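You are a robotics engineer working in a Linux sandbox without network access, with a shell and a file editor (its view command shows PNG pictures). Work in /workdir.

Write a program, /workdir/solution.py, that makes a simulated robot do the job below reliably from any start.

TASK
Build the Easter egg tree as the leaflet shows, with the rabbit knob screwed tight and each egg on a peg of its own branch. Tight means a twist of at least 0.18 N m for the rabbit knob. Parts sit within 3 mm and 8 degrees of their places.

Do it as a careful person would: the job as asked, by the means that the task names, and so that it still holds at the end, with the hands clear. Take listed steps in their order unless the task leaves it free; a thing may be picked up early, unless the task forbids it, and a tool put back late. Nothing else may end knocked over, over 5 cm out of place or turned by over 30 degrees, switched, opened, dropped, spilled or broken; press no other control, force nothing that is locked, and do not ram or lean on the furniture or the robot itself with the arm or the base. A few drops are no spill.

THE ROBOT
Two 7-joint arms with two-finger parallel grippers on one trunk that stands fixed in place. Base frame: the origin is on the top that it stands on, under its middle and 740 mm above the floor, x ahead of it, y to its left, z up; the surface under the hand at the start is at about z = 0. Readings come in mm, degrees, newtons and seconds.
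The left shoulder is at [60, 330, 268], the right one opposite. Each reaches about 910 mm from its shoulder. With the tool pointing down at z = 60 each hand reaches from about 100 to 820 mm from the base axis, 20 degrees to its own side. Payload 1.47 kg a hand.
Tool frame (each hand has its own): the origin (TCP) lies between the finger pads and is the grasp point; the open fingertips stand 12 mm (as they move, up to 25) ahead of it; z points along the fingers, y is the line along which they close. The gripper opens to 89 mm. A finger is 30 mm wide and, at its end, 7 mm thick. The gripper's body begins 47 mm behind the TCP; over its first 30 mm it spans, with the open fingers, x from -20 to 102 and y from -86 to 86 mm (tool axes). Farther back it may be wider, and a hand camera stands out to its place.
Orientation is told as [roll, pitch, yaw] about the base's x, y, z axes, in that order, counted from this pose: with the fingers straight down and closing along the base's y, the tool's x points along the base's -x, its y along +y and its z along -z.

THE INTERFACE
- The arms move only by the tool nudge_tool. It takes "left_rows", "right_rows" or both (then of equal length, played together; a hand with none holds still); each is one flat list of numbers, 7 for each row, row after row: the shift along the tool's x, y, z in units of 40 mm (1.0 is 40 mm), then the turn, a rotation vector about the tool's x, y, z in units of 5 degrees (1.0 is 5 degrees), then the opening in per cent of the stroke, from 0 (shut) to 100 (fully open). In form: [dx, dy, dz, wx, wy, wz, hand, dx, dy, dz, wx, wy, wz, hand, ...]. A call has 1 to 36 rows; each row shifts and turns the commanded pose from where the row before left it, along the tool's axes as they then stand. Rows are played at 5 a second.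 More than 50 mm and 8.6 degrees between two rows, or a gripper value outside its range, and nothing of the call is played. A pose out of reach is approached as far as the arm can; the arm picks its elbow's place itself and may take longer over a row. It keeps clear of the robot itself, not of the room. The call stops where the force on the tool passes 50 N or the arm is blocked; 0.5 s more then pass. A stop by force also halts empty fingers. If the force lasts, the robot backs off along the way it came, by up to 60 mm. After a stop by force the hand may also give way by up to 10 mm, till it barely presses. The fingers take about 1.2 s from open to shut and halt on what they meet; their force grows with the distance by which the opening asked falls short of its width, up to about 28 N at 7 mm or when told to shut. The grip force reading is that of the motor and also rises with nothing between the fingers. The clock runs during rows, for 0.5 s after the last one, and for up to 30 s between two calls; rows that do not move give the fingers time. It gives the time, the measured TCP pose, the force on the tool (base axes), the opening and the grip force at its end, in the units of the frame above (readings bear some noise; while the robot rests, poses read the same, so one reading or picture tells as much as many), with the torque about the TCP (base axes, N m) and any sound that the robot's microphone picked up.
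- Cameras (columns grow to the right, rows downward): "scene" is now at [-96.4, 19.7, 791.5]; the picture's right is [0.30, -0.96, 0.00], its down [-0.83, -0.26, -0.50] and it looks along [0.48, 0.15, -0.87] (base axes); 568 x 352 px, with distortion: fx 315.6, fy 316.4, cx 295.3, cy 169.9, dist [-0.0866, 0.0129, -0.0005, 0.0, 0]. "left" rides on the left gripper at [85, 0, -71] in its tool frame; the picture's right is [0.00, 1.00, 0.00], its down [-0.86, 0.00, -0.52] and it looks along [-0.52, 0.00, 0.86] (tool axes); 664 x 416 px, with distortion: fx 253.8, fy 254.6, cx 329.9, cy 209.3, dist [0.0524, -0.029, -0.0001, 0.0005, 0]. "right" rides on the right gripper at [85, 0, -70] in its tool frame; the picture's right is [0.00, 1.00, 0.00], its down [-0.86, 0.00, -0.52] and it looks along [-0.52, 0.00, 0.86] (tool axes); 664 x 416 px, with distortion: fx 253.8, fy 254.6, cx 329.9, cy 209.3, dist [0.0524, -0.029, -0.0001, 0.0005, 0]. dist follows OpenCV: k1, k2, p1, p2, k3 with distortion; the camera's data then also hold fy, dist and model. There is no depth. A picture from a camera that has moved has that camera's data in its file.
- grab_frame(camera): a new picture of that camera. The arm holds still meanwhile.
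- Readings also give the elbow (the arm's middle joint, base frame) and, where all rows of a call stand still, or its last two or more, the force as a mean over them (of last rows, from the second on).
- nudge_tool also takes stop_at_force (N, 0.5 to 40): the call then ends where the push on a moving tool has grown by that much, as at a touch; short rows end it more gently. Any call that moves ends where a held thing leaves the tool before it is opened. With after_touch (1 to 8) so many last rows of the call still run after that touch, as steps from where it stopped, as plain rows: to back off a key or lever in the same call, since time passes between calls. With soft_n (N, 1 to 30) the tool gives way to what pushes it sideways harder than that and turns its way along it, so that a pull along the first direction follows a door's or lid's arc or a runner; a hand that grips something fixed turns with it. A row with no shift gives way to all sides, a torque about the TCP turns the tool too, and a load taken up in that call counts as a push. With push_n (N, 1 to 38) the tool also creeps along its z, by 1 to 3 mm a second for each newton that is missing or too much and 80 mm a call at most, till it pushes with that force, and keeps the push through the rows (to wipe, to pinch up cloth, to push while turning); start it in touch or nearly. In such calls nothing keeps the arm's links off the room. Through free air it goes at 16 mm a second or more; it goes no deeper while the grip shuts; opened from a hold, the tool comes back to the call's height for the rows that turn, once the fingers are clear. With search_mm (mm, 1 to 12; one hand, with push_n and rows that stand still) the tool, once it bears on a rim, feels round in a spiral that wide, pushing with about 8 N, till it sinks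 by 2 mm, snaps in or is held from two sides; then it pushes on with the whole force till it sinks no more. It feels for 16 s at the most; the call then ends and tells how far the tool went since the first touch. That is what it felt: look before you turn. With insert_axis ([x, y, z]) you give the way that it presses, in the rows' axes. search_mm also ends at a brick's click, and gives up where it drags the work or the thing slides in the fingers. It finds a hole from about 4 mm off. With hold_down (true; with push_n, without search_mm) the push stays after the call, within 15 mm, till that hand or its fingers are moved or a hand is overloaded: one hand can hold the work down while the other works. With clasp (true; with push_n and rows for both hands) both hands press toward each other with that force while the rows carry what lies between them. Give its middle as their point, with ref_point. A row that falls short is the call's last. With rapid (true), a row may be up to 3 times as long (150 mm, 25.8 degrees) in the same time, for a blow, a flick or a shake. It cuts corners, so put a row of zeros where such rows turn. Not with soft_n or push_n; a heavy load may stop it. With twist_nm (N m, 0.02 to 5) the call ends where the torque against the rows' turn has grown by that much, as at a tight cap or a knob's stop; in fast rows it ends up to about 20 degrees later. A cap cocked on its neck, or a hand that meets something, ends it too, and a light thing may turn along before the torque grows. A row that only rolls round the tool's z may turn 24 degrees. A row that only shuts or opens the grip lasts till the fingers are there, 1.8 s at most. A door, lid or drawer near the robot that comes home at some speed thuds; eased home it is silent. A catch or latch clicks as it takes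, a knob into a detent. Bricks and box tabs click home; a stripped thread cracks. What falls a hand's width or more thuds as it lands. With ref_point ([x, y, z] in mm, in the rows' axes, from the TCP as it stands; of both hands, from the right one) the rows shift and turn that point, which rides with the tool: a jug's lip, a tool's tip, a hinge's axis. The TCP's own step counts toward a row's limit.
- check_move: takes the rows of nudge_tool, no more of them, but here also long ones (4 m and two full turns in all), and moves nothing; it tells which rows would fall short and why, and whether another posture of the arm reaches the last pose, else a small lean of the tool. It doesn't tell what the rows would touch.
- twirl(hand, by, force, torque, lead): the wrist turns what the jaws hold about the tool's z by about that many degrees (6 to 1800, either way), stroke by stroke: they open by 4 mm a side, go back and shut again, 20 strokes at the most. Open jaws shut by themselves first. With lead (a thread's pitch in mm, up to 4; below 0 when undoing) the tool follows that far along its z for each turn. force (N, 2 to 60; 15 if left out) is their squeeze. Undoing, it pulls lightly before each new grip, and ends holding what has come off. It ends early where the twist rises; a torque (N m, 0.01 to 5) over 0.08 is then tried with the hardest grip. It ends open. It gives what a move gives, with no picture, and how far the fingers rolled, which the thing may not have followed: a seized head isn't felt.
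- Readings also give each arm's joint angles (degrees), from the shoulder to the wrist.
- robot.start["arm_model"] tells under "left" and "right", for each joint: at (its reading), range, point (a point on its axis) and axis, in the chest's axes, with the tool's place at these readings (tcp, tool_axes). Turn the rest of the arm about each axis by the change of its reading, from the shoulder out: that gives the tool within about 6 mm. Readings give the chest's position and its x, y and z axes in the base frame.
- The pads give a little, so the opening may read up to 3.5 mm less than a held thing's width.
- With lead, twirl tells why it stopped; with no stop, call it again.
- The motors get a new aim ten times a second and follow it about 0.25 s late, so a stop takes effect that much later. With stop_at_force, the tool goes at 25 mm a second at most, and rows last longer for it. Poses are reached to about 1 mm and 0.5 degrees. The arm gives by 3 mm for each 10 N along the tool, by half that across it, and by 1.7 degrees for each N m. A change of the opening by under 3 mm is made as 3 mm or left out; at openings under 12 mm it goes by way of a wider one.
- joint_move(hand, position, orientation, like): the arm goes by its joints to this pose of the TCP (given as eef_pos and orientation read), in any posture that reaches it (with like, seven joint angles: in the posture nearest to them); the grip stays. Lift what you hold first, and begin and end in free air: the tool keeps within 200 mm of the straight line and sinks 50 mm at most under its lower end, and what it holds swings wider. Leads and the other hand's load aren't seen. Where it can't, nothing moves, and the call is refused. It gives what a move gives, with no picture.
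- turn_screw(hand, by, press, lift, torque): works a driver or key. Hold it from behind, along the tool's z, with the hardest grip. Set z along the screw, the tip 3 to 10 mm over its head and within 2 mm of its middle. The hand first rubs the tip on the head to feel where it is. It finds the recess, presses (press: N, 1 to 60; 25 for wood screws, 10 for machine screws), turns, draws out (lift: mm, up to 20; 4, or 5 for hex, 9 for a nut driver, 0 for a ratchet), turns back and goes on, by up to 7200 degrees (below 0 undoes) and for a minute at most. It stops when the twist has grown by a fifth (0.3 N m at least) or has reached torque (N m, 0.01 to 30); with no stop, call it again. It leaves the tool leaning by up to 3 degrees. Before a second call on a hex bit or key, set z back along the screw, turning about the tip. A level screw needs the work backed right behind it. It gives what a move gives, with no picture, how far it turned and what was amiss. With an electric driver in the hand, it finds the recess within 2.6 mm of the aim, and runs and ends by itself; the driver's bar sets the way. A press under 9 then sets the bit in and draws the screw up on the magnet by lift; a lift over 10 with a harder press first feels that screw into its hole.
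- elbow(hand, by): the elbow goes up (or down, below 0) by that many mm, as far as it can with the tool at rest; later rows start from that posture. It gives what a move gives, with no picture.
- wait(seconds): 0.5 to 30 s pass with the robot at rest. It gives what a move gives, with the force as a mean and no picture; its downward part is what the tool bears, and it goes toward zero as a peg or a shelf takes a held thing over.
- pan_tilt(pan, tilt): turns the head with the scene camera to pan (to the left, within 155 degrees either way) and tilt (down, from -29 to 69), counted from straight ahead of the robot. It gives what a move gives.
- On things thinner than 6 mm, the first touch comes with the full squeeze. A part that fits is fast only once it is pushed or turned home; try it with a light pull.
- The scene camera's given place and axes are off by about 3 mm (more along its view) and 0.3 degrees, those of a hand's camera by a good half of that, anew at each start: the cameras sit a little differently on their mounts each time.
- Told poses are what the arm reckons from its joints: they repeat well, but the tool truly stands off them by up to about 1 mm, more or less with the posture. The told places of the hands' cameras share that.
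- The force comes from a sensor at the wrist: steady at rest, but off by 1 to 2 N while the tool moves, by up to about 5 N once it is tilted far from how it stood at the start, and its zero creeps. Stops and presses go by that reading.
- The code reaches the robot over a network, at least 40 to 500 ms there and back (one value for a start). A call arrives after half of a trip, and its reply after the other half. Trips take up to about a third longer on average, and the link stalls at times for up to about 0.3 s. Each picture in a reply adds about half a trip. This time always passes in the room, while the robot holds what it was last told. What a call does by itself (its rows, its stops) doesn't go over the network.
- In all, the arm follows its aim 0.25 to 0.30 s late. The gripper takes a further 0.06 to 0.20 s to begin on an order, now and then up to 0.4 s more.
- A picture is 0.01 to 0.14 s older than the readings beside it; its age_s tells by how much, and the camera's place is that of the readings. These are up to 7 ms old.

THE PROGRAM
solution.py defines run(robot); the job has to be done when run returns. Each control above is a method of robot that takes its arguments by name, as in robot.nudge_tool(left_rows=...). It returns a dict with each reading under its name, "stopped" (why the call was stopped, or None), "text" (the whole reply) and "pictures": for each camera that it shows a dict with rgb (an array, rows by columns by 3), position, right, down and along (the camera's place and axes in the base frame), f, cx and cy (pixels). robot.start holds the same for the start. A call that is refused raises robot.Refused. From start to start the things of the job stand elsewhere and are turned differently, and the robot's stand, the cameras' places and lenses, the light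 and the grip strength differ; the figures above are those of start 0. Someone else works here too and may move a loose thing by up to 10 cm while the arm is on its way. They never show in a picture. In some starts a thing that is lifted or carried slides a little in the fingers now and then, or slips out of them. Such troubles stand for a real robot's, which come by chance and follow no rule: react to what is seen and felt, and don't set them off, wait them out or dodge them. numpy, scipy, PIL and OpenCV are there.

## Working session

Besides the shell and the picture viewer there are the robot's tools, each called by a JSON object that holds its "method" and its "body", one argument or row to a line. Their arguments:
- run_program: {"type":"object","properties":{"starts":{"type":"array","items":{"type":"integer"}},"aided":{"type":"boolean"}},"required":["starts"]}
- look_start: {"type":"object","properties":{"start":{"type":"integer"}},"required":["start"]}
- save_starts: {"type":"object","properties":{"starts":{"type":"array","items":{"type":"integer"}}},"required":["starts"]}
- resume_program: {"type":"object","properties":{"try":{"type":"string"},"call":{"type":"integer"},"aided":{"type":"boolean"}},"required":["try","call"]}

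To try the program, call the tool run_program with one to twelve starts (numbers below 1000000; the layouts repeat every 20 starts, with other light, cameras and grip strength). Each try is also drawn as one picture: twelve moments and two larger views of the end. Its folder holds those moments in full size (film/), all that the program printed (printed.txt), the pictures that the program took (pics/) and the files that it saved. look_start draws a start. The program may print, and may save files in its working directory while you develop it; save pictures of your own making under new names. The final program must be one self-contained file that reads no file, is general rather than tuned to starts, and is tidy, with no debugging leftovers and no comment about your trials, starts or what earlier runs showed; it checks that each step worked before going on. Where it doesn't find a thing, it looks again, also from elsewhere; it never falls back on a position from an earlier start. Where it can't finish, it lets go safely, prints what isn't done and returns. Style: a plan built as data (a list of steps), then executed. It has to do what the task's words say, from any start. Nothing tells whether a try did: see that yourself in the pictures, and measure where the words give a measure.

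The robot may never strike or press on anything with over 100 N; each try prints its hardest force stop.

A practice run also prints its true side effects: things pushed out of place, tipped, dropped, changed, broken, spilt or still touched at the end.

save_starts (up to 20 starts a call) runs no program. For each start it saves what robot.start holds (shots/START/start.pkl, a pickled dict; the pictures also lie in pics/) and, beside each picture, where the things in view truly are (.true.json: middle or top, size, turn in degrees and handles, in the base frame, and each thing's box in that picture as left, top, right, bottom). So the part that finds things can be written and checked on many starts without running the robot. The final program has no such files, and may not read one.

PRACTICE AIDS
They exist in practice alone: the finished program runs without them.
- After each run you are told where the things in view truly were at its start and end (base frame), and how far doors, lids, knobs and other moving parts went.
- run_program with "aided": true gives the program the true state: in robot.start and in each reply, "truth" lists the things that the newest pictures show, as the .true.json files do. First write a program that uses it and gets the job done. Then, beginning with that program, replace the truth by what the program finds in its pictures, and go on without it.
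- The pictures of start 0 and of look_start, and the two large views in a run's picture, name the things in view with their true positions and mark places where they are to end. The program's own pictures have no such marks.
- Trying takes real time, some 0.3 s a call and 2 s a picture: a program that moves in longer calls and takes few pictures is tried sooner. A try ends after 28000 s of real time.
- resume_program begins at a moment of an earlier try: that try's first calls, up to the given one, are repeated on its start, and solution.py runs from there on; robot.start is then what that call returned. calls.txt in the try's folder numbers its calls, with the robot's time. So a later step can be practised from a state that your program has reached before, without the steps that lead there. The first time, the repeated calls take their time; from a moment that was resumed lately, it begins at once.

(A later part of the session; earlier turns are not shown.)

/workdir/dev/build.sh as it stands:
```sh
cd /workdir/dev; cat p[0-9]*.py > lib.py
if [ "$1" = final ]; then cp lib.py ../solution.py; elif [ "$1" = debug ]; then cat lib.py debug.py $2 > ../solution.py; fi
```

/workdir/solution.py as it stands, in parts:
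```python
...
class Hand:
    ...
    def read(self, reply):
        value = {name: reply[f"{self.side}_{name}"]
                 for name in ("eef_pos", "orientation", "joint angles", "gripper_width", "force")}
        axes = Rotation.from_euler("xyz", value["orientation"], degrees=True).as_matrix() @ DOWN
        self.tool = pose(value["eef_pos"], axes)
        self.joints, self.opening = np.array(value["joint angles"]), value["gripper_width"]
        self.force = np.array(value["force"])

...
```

View /workdir/runs/033_start73/film.png

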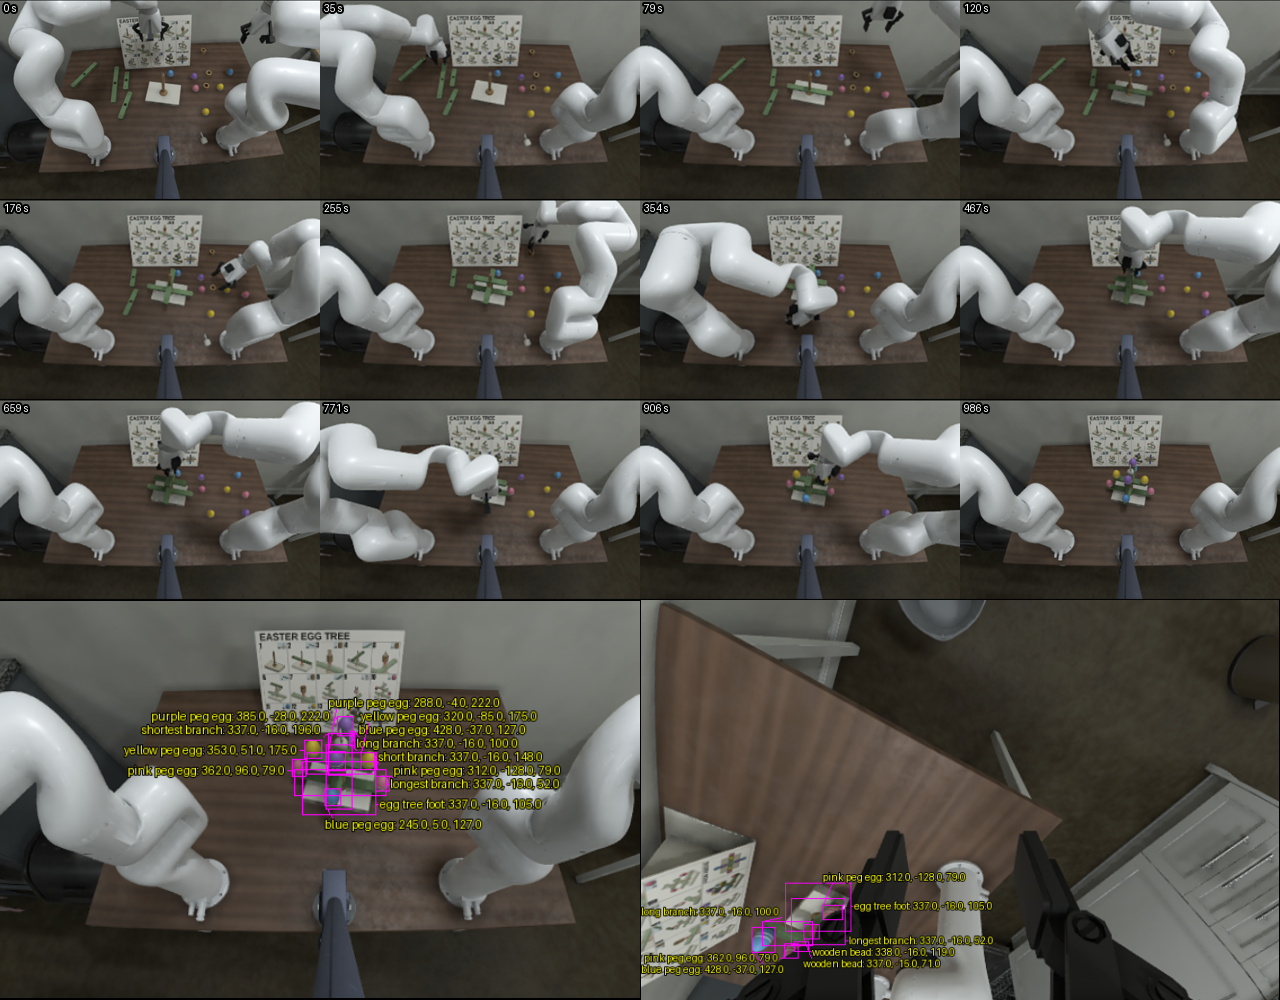

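```bash
cd /workdir/dev; cat p0_head.py p1_geom.py p2_parts.py; python3 t_unused.py
```

```text
"""Builds the Easter egg tree: threads the branches and beads on the post, screws the
rabbit knob on and sets the eggs on their pegs.

Lengths are in mm, angles in degrees, forces in N. A pose is a 4 x 4 matrix in the base
frame. A part's own frame lies in the middle of its underside, with z up.
"""
import contextlib
import copy
import functools
import itertools
import math
from collections import Counter, namedtuple

import cv2
import numpy as np
from scipy.ndimage import gaussian_filter1d
from scipy.spatial.distance import cdist
from scipy.spatial.transform import Rotation

# ---------------------------------------------------------------- geometry

Y, Z = np.eye(3)[1:]
DOWN = np.diag([-1.0, 1.0, -1.0])


def pose(position=(0, 0, 0), axes=None):
    T = np.eye(4)
    T[:3, 3] = position
    if axes is not None:
        T[:3, :3] = axes
    return T


def turn(vector):
    """The rotation matrix of a rotation vector in degrees."""
    return Rotation.from_rotvec(np.asarray(vector, float), degrees=True).as_matrix()


def nearest_rotation(matrix):
    u, _, vt = np.linalg.svd(np.asarray(matrix, float))
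    return u @ vt


def turn_between(a, b):
    """The rotation vector, in base axes, that takes the axes of pose a to those of pose b."""
    return Rotation.from_matrix(b[:3, :3] @ a[:3, :3].T).as_rotvec(degrees=True)


def separation(a, b):
    """How far apart two poses are, a degree counting as a millimetre."""
    return float(np.linalg.norm(np.r_[a[:3, 3] - b[:3, 3], turn_between(a, b)]))


def shifted(T, by):
    return pose(T[:3, 3] + by, T[:3, :3])


def inverse(T):
    return pose(-T[:3, :3].T @ T[:3, 3], T[:3, :3].T)


def apply(T, points):
    return np.asarray(points, float) @ T[:3, :3].T + T[:3, 3]


def unit(v):
    return v / np.maximum(np.linalg.norm(v, axis=-1, keepdims=True), 1e-9)


def angle(a, b):
    return math.degrees(math.acos(np.clip(unit(a) @ unit(b), -1, 1)))


def heading(v):
    return math.degrees(math.atan2(v[1], v[0]))


def wrapped(degrees):
    return (degrees + 180) % 360 - 180


def spun(degrees, position=(0, 0, 0)):
    return pose(position, turn((0, 0, degrees)))


def flat_distance(a, b):
    return float(np.linalg.norm(a[:2, 3] - b[:2, 3]))


def lathe(profile, at=(0, 0)):
    """Points on a body of revolution, from (radius, height) pairs."""
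    a = np.linspace(0, 2 * math.pi, 48, endpoint=False)
    return np.concatenate([np.c_[at[0] + r * np.cos(a), at[1] + r * np.sin(a), np.full(48, z)]
                           for r, z in profile])


def slab(half_x, half_y, heights, corner=0.0):
    """Points on the rims of a rectangular slab with rounded corners."""
    a = np.radians(np.linspace(0, 90, 5))
    quarter = np.r_[np.c_[half_x - corner + corner * np.cos(a), half_y - corner + corner * np.sin(a)],
                    [(x, half_y) for x in np.arange(0, half_x - corner, 12)],
                    [(half_x, y) for y in np.arange(0, half_y - corner, 12)]]
    rim = np.concatenate([quarter * s for s in ((1, 1), (-1, 1), (-1, -1), (1, -1))])
    return np.concatenate([np.c_[rim, np.full(len(rim), z)] for z in heights])


def box(low, high):
    """A box as (pose of its middle, half sizes)."""
    low, high = np.asarray(low, float), np.asarray(high, float)
    return pose((low + high) / 2), np.abs(high - low) / 2


def moved_boxes(T, boxes):
    return [(T @ middle, half) for middle, half in boxes]


def moved_balls(T, balls):
    return np.c_[apply(T, balls[:, :3]), balls[:, 3]]


def corners(boxes):
    signs = np.array(list(itertools.product((-1, 1), repeat=3)))
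    return np.array([apply(middle, signs * half) for middle, half in boxes])


def box_gaps(points, boxes):
    """The distance of each point from each box, below 0 inside it; the boxes make the first axis."""
    frames = np.array([middle for middle, _ in boxes], np.float32)
    halves = np.array([half for _, half in boxes], np.float32)[:, None]
    beyond = np.abs((points.reshape(-1, 3).astype(np.float32) - frames[:, None, :3, 3]) @ frames[:, :3, :3]) - halves
    gaps = np.linalg.norm(np.maximum(beyond, 0), axis=-1) + np.minimum(beyond.max(-1), 0)
    return gaps.reshape(len(boxes), *points.shape[:-1])


# ---------------------------------------------------------------- the parts

# A convex piece of a part, whose outline can be looked for. Pieces with a tone are
# searched from afar by their colour, which reaches `depth` inward from the outline;
# sharp ones are then measured by their edges. The outline counts only `above` a height.
# A painted piece is a light ring round the part, of which only the near side shows.
Piece = namedtuple("Piece", "points tone sharp depth above painted", defaults=(None, True, 6.0, -1.0, False))
# Boxes and balls (x, y, z, radius) both fill the part; `width` is where it is gripped,
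# and spins are the turns that leave it the same.
Shape = namedtuple("Shape", "family tone width middle height spins pieces boxes balls")

BRANCH_THICKNESS, PEG_TOP, BEAD_HEIGHT = 14.0, 25.0, 34.0
PLATE_TOP, COLLAR_TOP, POST_TOP, STUD_TOP = 25.0, 40.0, 197.0, 209.0
BRANCH_LENGTHS = {"longest branch": 260.0, "long branch": 218.0, "short branch": 170.0,
                  "shortest branch": 130.0}
EGG_COLOURS = ("pink", "blue", "yellow", "purple")
EGG_PROFILE = [(11.0, 0), (13.9, 3), (16.3, 7), (18.2, 12), (19.1, 17), (19.2, 22), (18.45, 27), (17.1, 32),
               (15.0, 37), (12.2, 42), (8.7, 46), (4.55, 48.7), (0.0, 50)]
EGG_STRIPES = [(19.2, 17.2), (18.8, 25.25)]
KNOB_PROFILE = [(12.7, 0), (15.9, 4), (15.9, 21), (11.0, 30)]
ALL_ROUND = range(0, 360, 15)


def peg_reach(kind):
    return BRANCH_LENGTHS[kind] / 2 - 15.0


def peg_piece(x):
    return Piece(lathe([(2.9, BRANCH_THICKNESS), (2.9, PEG_TOP - 1.2), (1.9, PEG_TOP - 0.2)], (x, 0)))


def branch_shape(kind):
    half, reach = BRANCH_LENGTHS[kind] / 2, peg_reach(kind)
    pieces = [Piece(slab(half, 14, (0, BRANCH_THICKNESS), 6), "green", False, 12),
              Piece(slab(half - 0.2, 13.9, (BRANCH_THICKNESS,), 6)), Piece(slab(7.45, 7.45, (BRANCH_THICKNESS,))),
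              peg_piece(reach), peg_piece(-reach)]
    balls = [(x, y, 7, 8) for x in np.linspace(7 - half, half - 7, int(half / 5)) for y in (-6.5, 6.5)]
    balls += [(x, 0, PEG_TOP - 4, 4.5) for x in (-reach, reach)]
    return Shape("branch", "green", 28.0, 7.0, PEG_TOP, (0, 180), pieces,
                 [box((-half, -14, 0), (half, 14, BRANCH_THICKNESS))], np.array(balls))


def egg_shape(colour):
    boxes = [box((-12, -12, 0), (12, 12, 47)), box((-16.5, -16.5, 7), (16.5, 16.5, 35))]
    pieces = [Piece(lathe(EGG_PROFILE), colour, True, 15, above=19),
              Piece(lathe([(18.6, 26.6)]), colour, False, 15, painted=True),
              *(Piece(lathe([stripe]), painted=True) for stripe in EGG_STRIPES)]
    return Shape("egg", colour, 38.0, 22.0, 50.0, ALL_ROUND, pieces, boxes,
                 np.array([(0, 0, 19.5, 19.5), (0, 0, 35, 15)]))


def bead_shape():
    pieces = [Piece(lathe([(16.1, 0), (17, 0.9), (17, BEAD_HEIGHT - 0.9)]), "wood", True, 5),
              Piece(lathe([(11.15, BEAD_HEIGHT)]))]
    balls = [(x, y, z, 10) for x in (-5.5, 5.5) for y in (-5.5, 5.5) for z in (7, 17, 27)]
    return Shape("bead", "wood", 33.0, 17.0, BEAD_HEIGHT, ALL_ROUND, pieces,
                 [box((-15, -15, 0), (15, 15, BEAD_HEIGHT))], np.array(balls))


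def knob_shape():
    return Shape("knob", "white", 32.0, 14.0, 59.0, ALL_ROUND, [Piece(lathe(KNOB_PROFILE), "white", True, 12)],
                 [box((-14, -14, 0), (14, 14, 30)), box((-10, -10, 30), (10, 10, 59))],
                 np.array([(0, 0, 14, 17), (0, 0, 36, 11), (0, 0, 48, 13)]))


def foot_shape():
    post = np.r_[slab(6.9, 6.9, np.arange(COLLAR_TOP, POST_TOP - 6, 12)), slab(6.9, 6.9, (POST_TOP - 3,)),
                 slab(4, 4, (POST_TOP,))]
    pieces = [Piece(slab(95, 65, (0, PLATE_TOP), 1), "white", False, 30), Piece(slab(94.7, 64.7, (PLATE_TOP,), 1)),
              Piece(post), Piece(lathe([(2.8, POST_TOP), (2.8, STUD_TOP - 1), (2, STUD_TOP)]))]
    balls = [(x, y, 12, 14) for x in np.linspace(-84, 84, 11) for y in np.linspace(-54, 54, 8)]
    balls += [(0, 0, 22, 19)] + [(0, 0, z, 9) for z in np.linspace(44, POST_TOP - 6, 19)] + [(0, 0, STUD_TOP - 4, 4)]
    boxes = [box((-95, -65, 0), (95, 65, PLATE_TOP)), box((-18, -18, PLATE_TOP), (18, 18, COLLAR_TOP)),
             box((-7, -7, COLLAR_TOP), (7, 7, POST_TOP - 2)), box((-2.5, -2.5, POST_TOP), (2.5, 2.5, STUD_TOP))]
    return Shape("foot", "white", 14.0, 12.0, STUD_TOP, (0, 180), pieces, boxes, np.array(balls))


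# A part's place on the tree. `height` counts from the table, or from the branch that the part
# stands `on`, at one `end` or in the middle; `turn` is a branch's direction from the foot's long side.
Place = namedtuple("Place", "kind height turn on end", defaults=(0, None, 0))


def tip_height(place):
    """How far above its place a part meets the tip of its stud or peg."""
    return (PEG_TOP if place.on else STUD_TOP) - place.height


def mouth_height(place):
    """How far above its place a part meets what fills its hole: the post, the stud or a peg."""
    return (PEG_TOP if place.on else POST_TOP) - place.height


SHAPES = {**{kind: branch_shape(kind) for kind in BRANCH_LENGTHS},
          **{colour + " egg": egg_shape(colour) for colour in EGG_COLOURS},
          "bead": bead_shape(), "rabbit knob": knob_shape(), "foot": foot_shape()}


class Thing:
    """One part, with its pose; `distance` is how far off the camera was that measured it."""

    def __init__(self, kind, where, distance=0.0, shape=None):
        self.kind, self.shape, self.pose, self.distance = kind, shape or SHAPES[kind], where, distance

    @property
    def middle(self):
        return apply(self.pose, (0, 0, self.shape.middle))

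    @property
    def upright(self):
        return self.pose[2, 2] > 0.9

    @property
    def toppled(self):
        return self.shape.family == "branch" and not self.upright

    @property
    def boxes(self):
        return moved_boxes(self.pose, self.shape.boxes)

    @property
    def balls(self):
        return moved_balls(self.pose, self.shape.balls)


long identify 29
long bring_home 29
undefined top kind
undefined top colour
unknown attrs set()
```

```bash
cd /workdir/dev; cat p3_view.py p4_hand.py
```

```text
# ---------------------------------------------------------------- pictures

# Colours as (log red/green, log blue/green), counted from the table's colour.
TONES = {"table": (0.0, 0.0), "white": (-0.165, 0.09), "wood": (0.0, -0.16), "green": (-0.37, -0.17),
         "pink": (0.27, 0.29), "blue": (-0.56, 0.39), "yellow": (-0.05, -0.78), "purple": (0.06, 0.59)}
# White takes on the table's brown in the shade. A colour's depth is counted from white.
SHADED_WHITE = (-0.10, -0.02)
DEPTHS = {"white": (0.1, 1.0), "table": (0.8, 1.3), "wood": (0.75, 1.7)}


class View:
    """A picture with its camera's pose, and the boxes that may hide things in it."""

    def __init__(self, picture):
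        self.camera = pose(picture["position"], nearest_rotation([picture[k] for k in ("right", "down", "along")]).T)
        self.focal = np.array([picture["f"], picture.get("fy", picture["f"])], float)
        self.centre = np.array([picture["cx"], picture["cy"]], float) - 0.5
        self.lens = np.array(picture.get("dist", np.zeros(5)), float)
        self.rgb = np.asarray(picture["rgb"], np.float32)
        self.smooth = cv2.GaussianBlur(self.rgb, (0, 0), 0.6)
        logs = np.log(cv2.GaussianBlur(self.rgb, (0, 0), 0.9) + 4)
        self.chroma = logs[..., [0, 2]] - logs[..., [1]]
        self.light = logs[..., 1]
        self.size = np.array(self.rgb.shape[1::-1])
        self.table_tone, self.screens, self.maps = None, [], {}

    @property
    def eye(self):
        return self.camera[:3, 3]

    def seen_from(self, frame):
        """The same view, with all poses counted from that frame."""
        other = copy.copy(self)
        other.camera = inverse(frame) @ self.camera
        other.screens = moved_boxes(inverse(frame), self.screens)
        return other

    def local(self, points):
        return (np.asarray(points, float) - self.eye) @ self.camera[:3, :3]

    def pixels_per_mm(self, point):
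        return self.focal[0] / np.linalg.norm(point - self.eye)

    def project(self, points):
        c = self.local(points)
        x, y = np.moveaxis(c[..., :2] / np.maximum(c[..., 2:], 1e-3), -1, 0)
        k1, k2, p1, p2, k3 = self.lens
        r2 = np.minimum(x * x + y * y, 3.0)
        gain = 1 + r2 * (k1 + r2 * (k2 + r2 * k3))
        bent = np.stack([x * gain + 2 * p1 * x * y + p2 * (r2 + 2 * x * x),
                         y * gain + p1 * (r2 + 2 * y * y) + 2 * p2 * x * y], -1)
        return bent * self.focal + self.centre

    def rays(self, pixels):
        plain = ((np.asarray(pixels, float) - self.centre) / self.focal).reshape(-1, 1, 2)
        straight = cv2.undistortPoints(plain, np.eye(3), self.lens).reshape(-1, 2)
        return unit(np.c_[straight, np.ones(len(straight))] @ self.camera[:3, :3].T)

    def on_level(self, pixels, height):
        """Where the rays through these pixels meet a level plane."""
        rays = self.rays(pixels)
        return self.eye + rays * (height - self.eye[2]) / np.minimum(rays[:, 2:], -1e-3)

    def shows(self, points, boxes=(), margin=3):
        """Which of the points lie in the picture with no box before them."""
        pixels = self.project(points)
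        clear = ((pixels >= margin) & (pixels <= self.size - 1 - margin)).all(1) & (self.local(points)[:, 2] > 15)
        boxes = [*self.screens, *boxes]
        if boxes and clear.any():
            clear[clear] = ~crosses(points[clear], self.eye, boxes)
        return clear

    def tone(self, name):
        """How surely each pixel has that colour, from 0 to 1."""
        if not self.maps:
            self.maps.update(classify(self.chroma - self.table_tone, self.light))
        return self.maps[name]

    def sample(self, image, pixels, mode=cv2.INTER_LINEAR):
        pixels = pixels.astype(np.float32)
        grid = pixels if pixels.ndim == 3 else pixels[None]
        values = cv2.remap(image, grid[..., 0], grid[..., 1], mode, borderMode=cv2.BORDER_REPLICATE)
        return values if pixels.ndim == 3 else values[0]


def local_cast(chroma, light):
    """How far shade or sheen shifts the table's colour round each pixel."""
    browner = -unit(np.array(TONES["white"]))
    along, across = chroma @ browner, chroma @ (browner[::-1] * (1, -1))
    table = (along > -0.08) & (along < 0.13) & (np.abs(across) < 0.07) & (light > 3.2)
    stack = np.dstack([chroma * table[..., None], table]).astype(np.float32)
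    stack = cv2.GaussianBlur(stack, (0, 0), 12) + 0.2 * cv2.blur(stack, (121, 121))
    return stack[..., :2] / (stack[..., 2:] + 0.03)


def classify(chroma, light):
    """Soft maps of the colours. Each colour may be paler or deeper than its entry in TONES."""
    white = np.array(TONES["white"], np.float32)
    offset = (chroma - local_cast(chroma, light) - white).astype(np.float32)
    misses = {}
    for name, tone in TONES.items():
        axis = np.array(SHADED_WHITE if name == "white" else tone, np.float32) - white
        share = np.clip(offset @ axis / (axis @ axis), *DEPTHS.get(name, (0.65, 1.8)))
        misses[name] = np.linalg.norm(offset - share[..., None] * axis, axis=-1)
    least = np.min(list(misses.values()), axis=0)
    odds = {name: np.exp((least - miss) / 0.012) for name, miss in misses.items()}
    scale = np.clip((light - 2.9) / 0.4, 0, 1) / sum(odds.values())
    return {name: (value * scale).astype(np.float32) for name, value in odds.items()}


def crosses(points, eye, boxes):
    """Whether the line from each point to the eye runs through any of the boxes."""
    frames = np.array([middle for middle, _ in boxes])
    halves = np.array([half for _, half in boxes])[:, None]
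    start = (points - frames[:, None, :3, 3]) @ frames[:, :3, :3]
    way = (eye - frames[:, None, :3, 3]) @ frames[:, :3, :3] - start
    way = np.where(np.abs(way) < 1e-6, 1e-6, way)
    a, b = (-halves - start) / way, (halves - start) / way
    enter = np.maximum(np.minimum(a, b).max(-1), 0)
    leave = np.minimum(np.maximum(a, b).min(-1), 1)
    return ((leave - enter) * np.linalg.norm(way, axis=-1) > 0.5).any(0)


# ---------------------------------------------------------------- fitting a shape to its edges

Match = namedtuple("Match", "points pixels normals weights reach")
# `support` is the share of the `count` visible outline points that lie on an edge.
Fit = namedtuple("Fit", "pose support count")


def outline(view, points):
    """Points some three pixels apart on the outline of a convex piece, with its outward normals."""
    local = view.local(points)
    ahead = local[:, 2] > 15
    if ahead.sum() < 3:
        return np.zeros((0, 3)), np.zeros((0, 2))
    points, local = points[ahead], local[ahead]
    hull = cv2.convexHull((1000 * local[:, :2] / local[:, 2:]).astype(np.float32), returnPoints=False).ravel()
    hull = np.r_[hull, hull[0]]
    run = np.r_[0, np.cumsum(np.linalg.norm(np.diff(unit(local[hull]), axis=0), axis=1))]
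    marks = np.arange(0.5, max(8, run[-1] * view.focal[0] / 3), 1.0)
    marks *= run[-1] / (marks[-1] + 0.5)
    side = np.clip(np.searchsorted(run, marks) - 1, 0, len(hull) - 2)
    a, b = points[hull[side]], points[hull[side + 1]]
    on_line = a + (b - a) * ((marks - run[side]) / np.maximum(run[side + 1] - run[side], 1e-9))[:, None]
    along = unit(view.project(on_line + 0.01 * (b - a)) - view.project(on_line))
    return on_line, np.c_[along[:, 1], -along[:, 0]]


def colour_edges(view, pixels, normals, image, reach, inward):
    """Along each normal, the place where the colour ends."""
    steps = np.arange(-min(reach, inward), reach + 0.1, 0.5)
    profile = view.sample(image, pixels[:, None] + steps[:, None] * normals[:, None]) - 0.5
    total = np.cumsum(profile, axis=1)
    best = total.argmax(1)
    inside = total.max(1) - np.minimum(total.min(1, where=np.arange(len(steps)) <= best[:, None], initial=0), 0)
    outside = total.max(1) - total[:, -1]
    clarity = np.maximum(np.minimum(inside, 2 * outside + 0.3), 0.3 * outside / len(steps))
    return steps[best] + 0.25, np.clip(clarity, 0, 1)


def sharp_edges(view, pixels, normals, reach, stripe=0.0):
    """Along each normal, the nearest strong change of colour, or the middle of a light stripe of that width."""
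    span = max(1, round(2 * stripe))
    steps = np.arange(-reach - (span + 1) / 2, reach + (span + 1) / 2 + 0.1, 0.5)
    line = pixels[:, None] + steps[:, None] * normals[:, None]
    across = (normals[:, ::-1] * (1, -1))[:, None]
    profile = sum(view.sample(view.smooth, line + k * across, cv2.INTER_CUBIC) for k in (-1, 0, 1)) / 3
    if stripe:
        pale = gaussian_filter1d(profile.min(-1), span / 4, axis=1)
        slope = pale[:, span:-span] - (pale[:, 2 * span:] + pale[:, :-2 * span]) / 2
    else:
        slope = np.linalg.norm(profile[:, 2:] - profile[:, :-2], axis=-1)
    before, here, after = slope[:, :-2], slope[:, 1:-1], slope[:, 2:]
    places = steps[span + 1:-span - 1]
    merit = np.where((here >= before) & (here > after), here, 0) * np.exp(-0.5 * (places / reach) ** 2)
    pick = np.arange(len(pixels)), merit.argmax(1)
    fine = 0.25 * (before[pick] - after[pick]) / np.minimum(before[pick] - 2 * here[pick] + after[pick], -1e-6)
    return places[pick[1]] + np.clip(fine, -0.25, 0.25), np.clip((merit[pick] - 3) / 12, 0, 1)


def visible_outline(view, T, piece, boxes):
    """The visible points of a piece's outline, their normals, and their share of the whole outline."""
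    points, normals = outline(view, apply(T, piece.points))
    own, eye = apply(inverse(T), points), apply(inverse(T), view.eye)
    counts = (unit(own * (1, 1, 0)) * unit(eye - own)).sum(1) > 0.3 if piece.painted else own[:, 2] > piece.above
    shown = view.shows(points, boxes)
    keep = counts & shown
    return points[keep], normals[keep], shown.mean() if keep.any() else 0.0


def match_piece(view, T, piece, boxes, reach, by_colour):
    """The edges within `reach` mm of a piece's outline."""
    points, normals, share = visible_outline(view, T, piece, boxes)
    if not share:
        return None
    pixels, scale = view.project(points), view.pixels_per_mm(points.mean(0))
    if piece.painted and scale < 1:
        return None
    reach = float(np.clip(round(2 * reach * scale) / 2, 1.5, 25))
    if by_colour:
        inward = max(2, piece.depth * scale)
        offsets, weights = colour_edges(view, pixels, normals, view.tone(piece.tone), reach, inward)
    else:
        offsets, weights = sharp_edges(view, pixels, normals, reach, 1.8 * scale * piece.painted)
    return Match(apply(inverse(T), points), pixels + offsets[:, None] * normals, normals, weights, reach)


def settle(view, T, start, matches, sigma, pivot):
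    """Moves pose T onto the matched edges; sigma is how far it may stray from start (3 shifts, 3 turns)."""
    own, pixels, normals, weights = (np.concatenate([m[k] for m in matches]) for k in range(4))
    scale = np.concatenate([np.full(len(m.weights), max(0.35, m.reach / 4)) for m in matches])
    for _ in range(4):
        middle, points = apply(T, pivot), apply(T, own)
        local = view.local(points)
        pull = normals * view.focal / local[:, 2:]
        pull = np.c_[pull, -(pull * local[:, :2]).sum(1) / local[:, 2]] @ view.camera[:3, :3].T
        rows = np.c_[pull, np.radians(np.cross(points - middle, pull))] * sigma
        misses = ((pixels - view.project(points)) * normals).sum(1)
        trust = weights / (1 + (misses / scale) ** 2) / (2 * scale) ** 2
        strayed = np.r_[middle - apply(start, pivot), turn_between(start, T)] / np.maximum(sigma, 1e-3)
        step = sigma * np.linalg.solve(rows.T @ (rows * trust[:, None]) + np.eye(6),
                                       rows.T @ (trust * misses) - strayed * (sigma > 0))
        T = pose(middle + step[:3], turn(step[3:])) @ pose(-middle) @ T
    return Fit(T, float(np.mean((weights > 0.15) & (np.abs(misses) < 0.9))), len(misses))


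def fit(view, T, shape, sigma, other_boxes=(), reach=2.5):
    """The pose within about `reach` mm of T at which the shape's outlines lie on the edges in the view."""
    result = Fit(T, 0.0, 0)
    stages = [(r, True) for r in (20, 10, 4) if r <= reach] + [(2.5, False), (1.2, False), (0.6, False)]
    own_boxes = [] if shape.spins is ALL_ROUND else [(middle, half - 0.8) for middle, half in shape.boxes]
    for stage, by_colour in stages:
        boxes = [*other_boxes, *moved_boxes(result.pose, own_boxes)]
        matches = [match_piece(view, result.pose, piece, boxes, stage, by_colour)
                   for piece in shape.pieces if (piece.tone if by_colour else piece.sharp)]
        matches = [m for m in matches if m is not None]
        if matches:
            result = settle(view, result.pose, T, matches, np.asarray(sigma, float), (0, 0, shape.middle))
    return result


def best_fit(fits, least=0.55):
    """The best of some fits, which are made one by one, the likeliest first; None if none is good."""
    best = None
    for found in fits:
        if found.count >= 25 and found.support > (best.support + 0.03 if best else least):
            best = found
            if best.support > 0.77:
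                break
    return best


def colour_match(view, T, shape, other_boxes=()):
    """How much of its colour lies just inside a shape's outline, how much more than outside, and the share in view."""
    points, normals, share = visible_outline(view, T, shape.pieces[0], other_boxes)
    if not share:
        return 0.0, 0.0, 0.0
    pixels, step = view.project(points), normals * (1.2 + 2.5 * view.pixels_per_mm(points.mean(0)))
    inside, outside = (float(view.sample(view.tone(shape.tone), pixels + k * step).mean()) for k in (-1, 1))
    return inside, inside - outside, share


# ---------------------------------------------------------------- the gripper

FULL_OPENING = 88.8
CAMERA_PLACE = (85.0, 0.0, -71.0)


def fingertip(opening):
    """How far the fingertips stand ahead of the TCP; they swing on 55 mm links."""
    return 12 + 55 * (math.sqrt(1 - (0.645 - (FULL_OPENING - opening) / 110) ** 2) - 0.764)


def finger_boxes(opening, margin=0.0):
    """Fingers and their links, in the tool's frame."""
    half, tip = opening / 2, fingertip(opening)
    spans = [((-15, half, tip - 40), (15, half + 7, tip)), ((-12, half, tip - 42), (12, half + 12.5, tip - 8)),
             ((-13, min(half - 3, 14), -50), (13, half + 16, tip - 36 - 0.09 * opening)),
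             ((-8, half, -62 - 0.25 * opening), (8, min(half + 50, 87), tip - 50 - 0.05 * opening))]
    boxes = [box(np.multiply(low, (1, side, 1)), np.multiply(high, (1, side, 1)))
             for low, high in spans for side in (-1, 1)]
    return [(middle, half_size + margin) for middle, half_size in boxes]


BODY_BOXES = [box((-21, -52, -62), (21, 52, -47)), box((-26, -52, -90), (26, 52, -62)),
              box((-38, -50, -190), (38, 50, -90)), box((-57, -16, -113), (-30, 16, -79))]
CAMERA_BOXES = [(pose((93, 0, -82), turn((0, -31, 0))), np.array([14.0, 15.0, 13.0])),
                (pose((60, 0, -104), turn((0, -31, 0))), np.array([30.0, 6.0, 6.0]))]
HAND_BALLS = np.array([(0, 0, -15, 75), (0, 0, -100, 75), (85, 0, -85, 50)])

# Straight edges of the fully open finger that stand out against the room, as the hand's camera sees them.
FINGER_EDGES = [((-13.94, 44.4, -12.1), (-13.94, 44.4, 8.9)), ((-12.2, 44.4, 10.43), (10.8, 44.4, 10.43)),
                ((15.42, 52.02, 10.4), (15.42, 52.02, 4.9)), ((15.42, 46.7, 10.43), (15.42, 50.0, 10.43)),
                ((15.42, 52.75, -2.1), (15.42, 52.75, -20.1))]


def match_fingers(view, T, opening, reach):
    """The dark-to-light steps near the edges of the open fingers, with the tool at pose T."""
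    points, normals = [], []
    for side, (a, b) in itertools.product((-1, 1), FINGER_EDGES):
        line = (np.linspace(a, b, 4 + int(math.dist(a, b) / 2)) + (0, (opening - FULL_OPENING) / 2, 0)) * (1, side, 1)
        ends = view.project(apply(T, [line[0], line[-1], (0, 47 * side, 2)]))
        normal = unit(ends[1] - ends[0])[::-1] * (1, -1)
        points.append(line)
        normals.append(np.tile(normal * np.sign(normal @ (ends[0] - ends[2])), (len(line), 1)))
    points, normals = np.concatenate(points), np.concatenate(normals)
    pixels = view.project(apply(T, points))
    if reach > 3:
        pads = view.project(apply(T, [(x, y, 0) for x in (-6, 0, 6) for y in (-44, 44)]))
        dark = np.clip((np.median(view.sample(view.light, pads)) + 0.75 - view.light) / 0.6, 0, 1)
        offsets, weights = colour_edges(view, pixels, normals, dark, reach, 9)
    else:
        offsets, weights = sharp_edges(view, pixels, normals, reach)
    return Match(points, pixels + offsets[:, None] * normals, normals, weights, reach)


def calibrate(view, tool, opening):
    """The true pose of a hand's camera in the tool's frame, found from the open fingers.

    The told place is least sure along the line of sight, so the search begins at several places.
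    """
    own, told = view.seen_from(view.camera), inverse(view.camera) @ tool
    sigma, pivot = np.array([1.3, 1.3, 3.0, 0.12, 0.12, 0.12]), inverse(told)[:3, 3]
    fits = [Fit(shifted(told, by), 0.0, 0) for by in itertools.product((0, 3, -3), (0, 3, -3), (0, 4, -4, 8, -8))]
    for reach in (6, 4, 2.5, 1.5, 1.5):
        fits = [settle(own, T, told, [match_fingers(own, T, opening, reach)], sigma, pivot) for T, _, _ in fits]
    return inverse(max(fits, key=lambda found: found.support).pose)
```

```bash
cd /workdir/dev; sh build.sh final; cp ../solution.py final_v1.py; mkdir -p old9; cp p[0-9]*.py old9/; python3 -c "import ast;ast.parse(open('/workdir/solution.py').read())"; grep -n 'DBG\|open(\|pickle' ../solution.py; wc -l ../solution.py
```

```text
2181 ../solution.py
```

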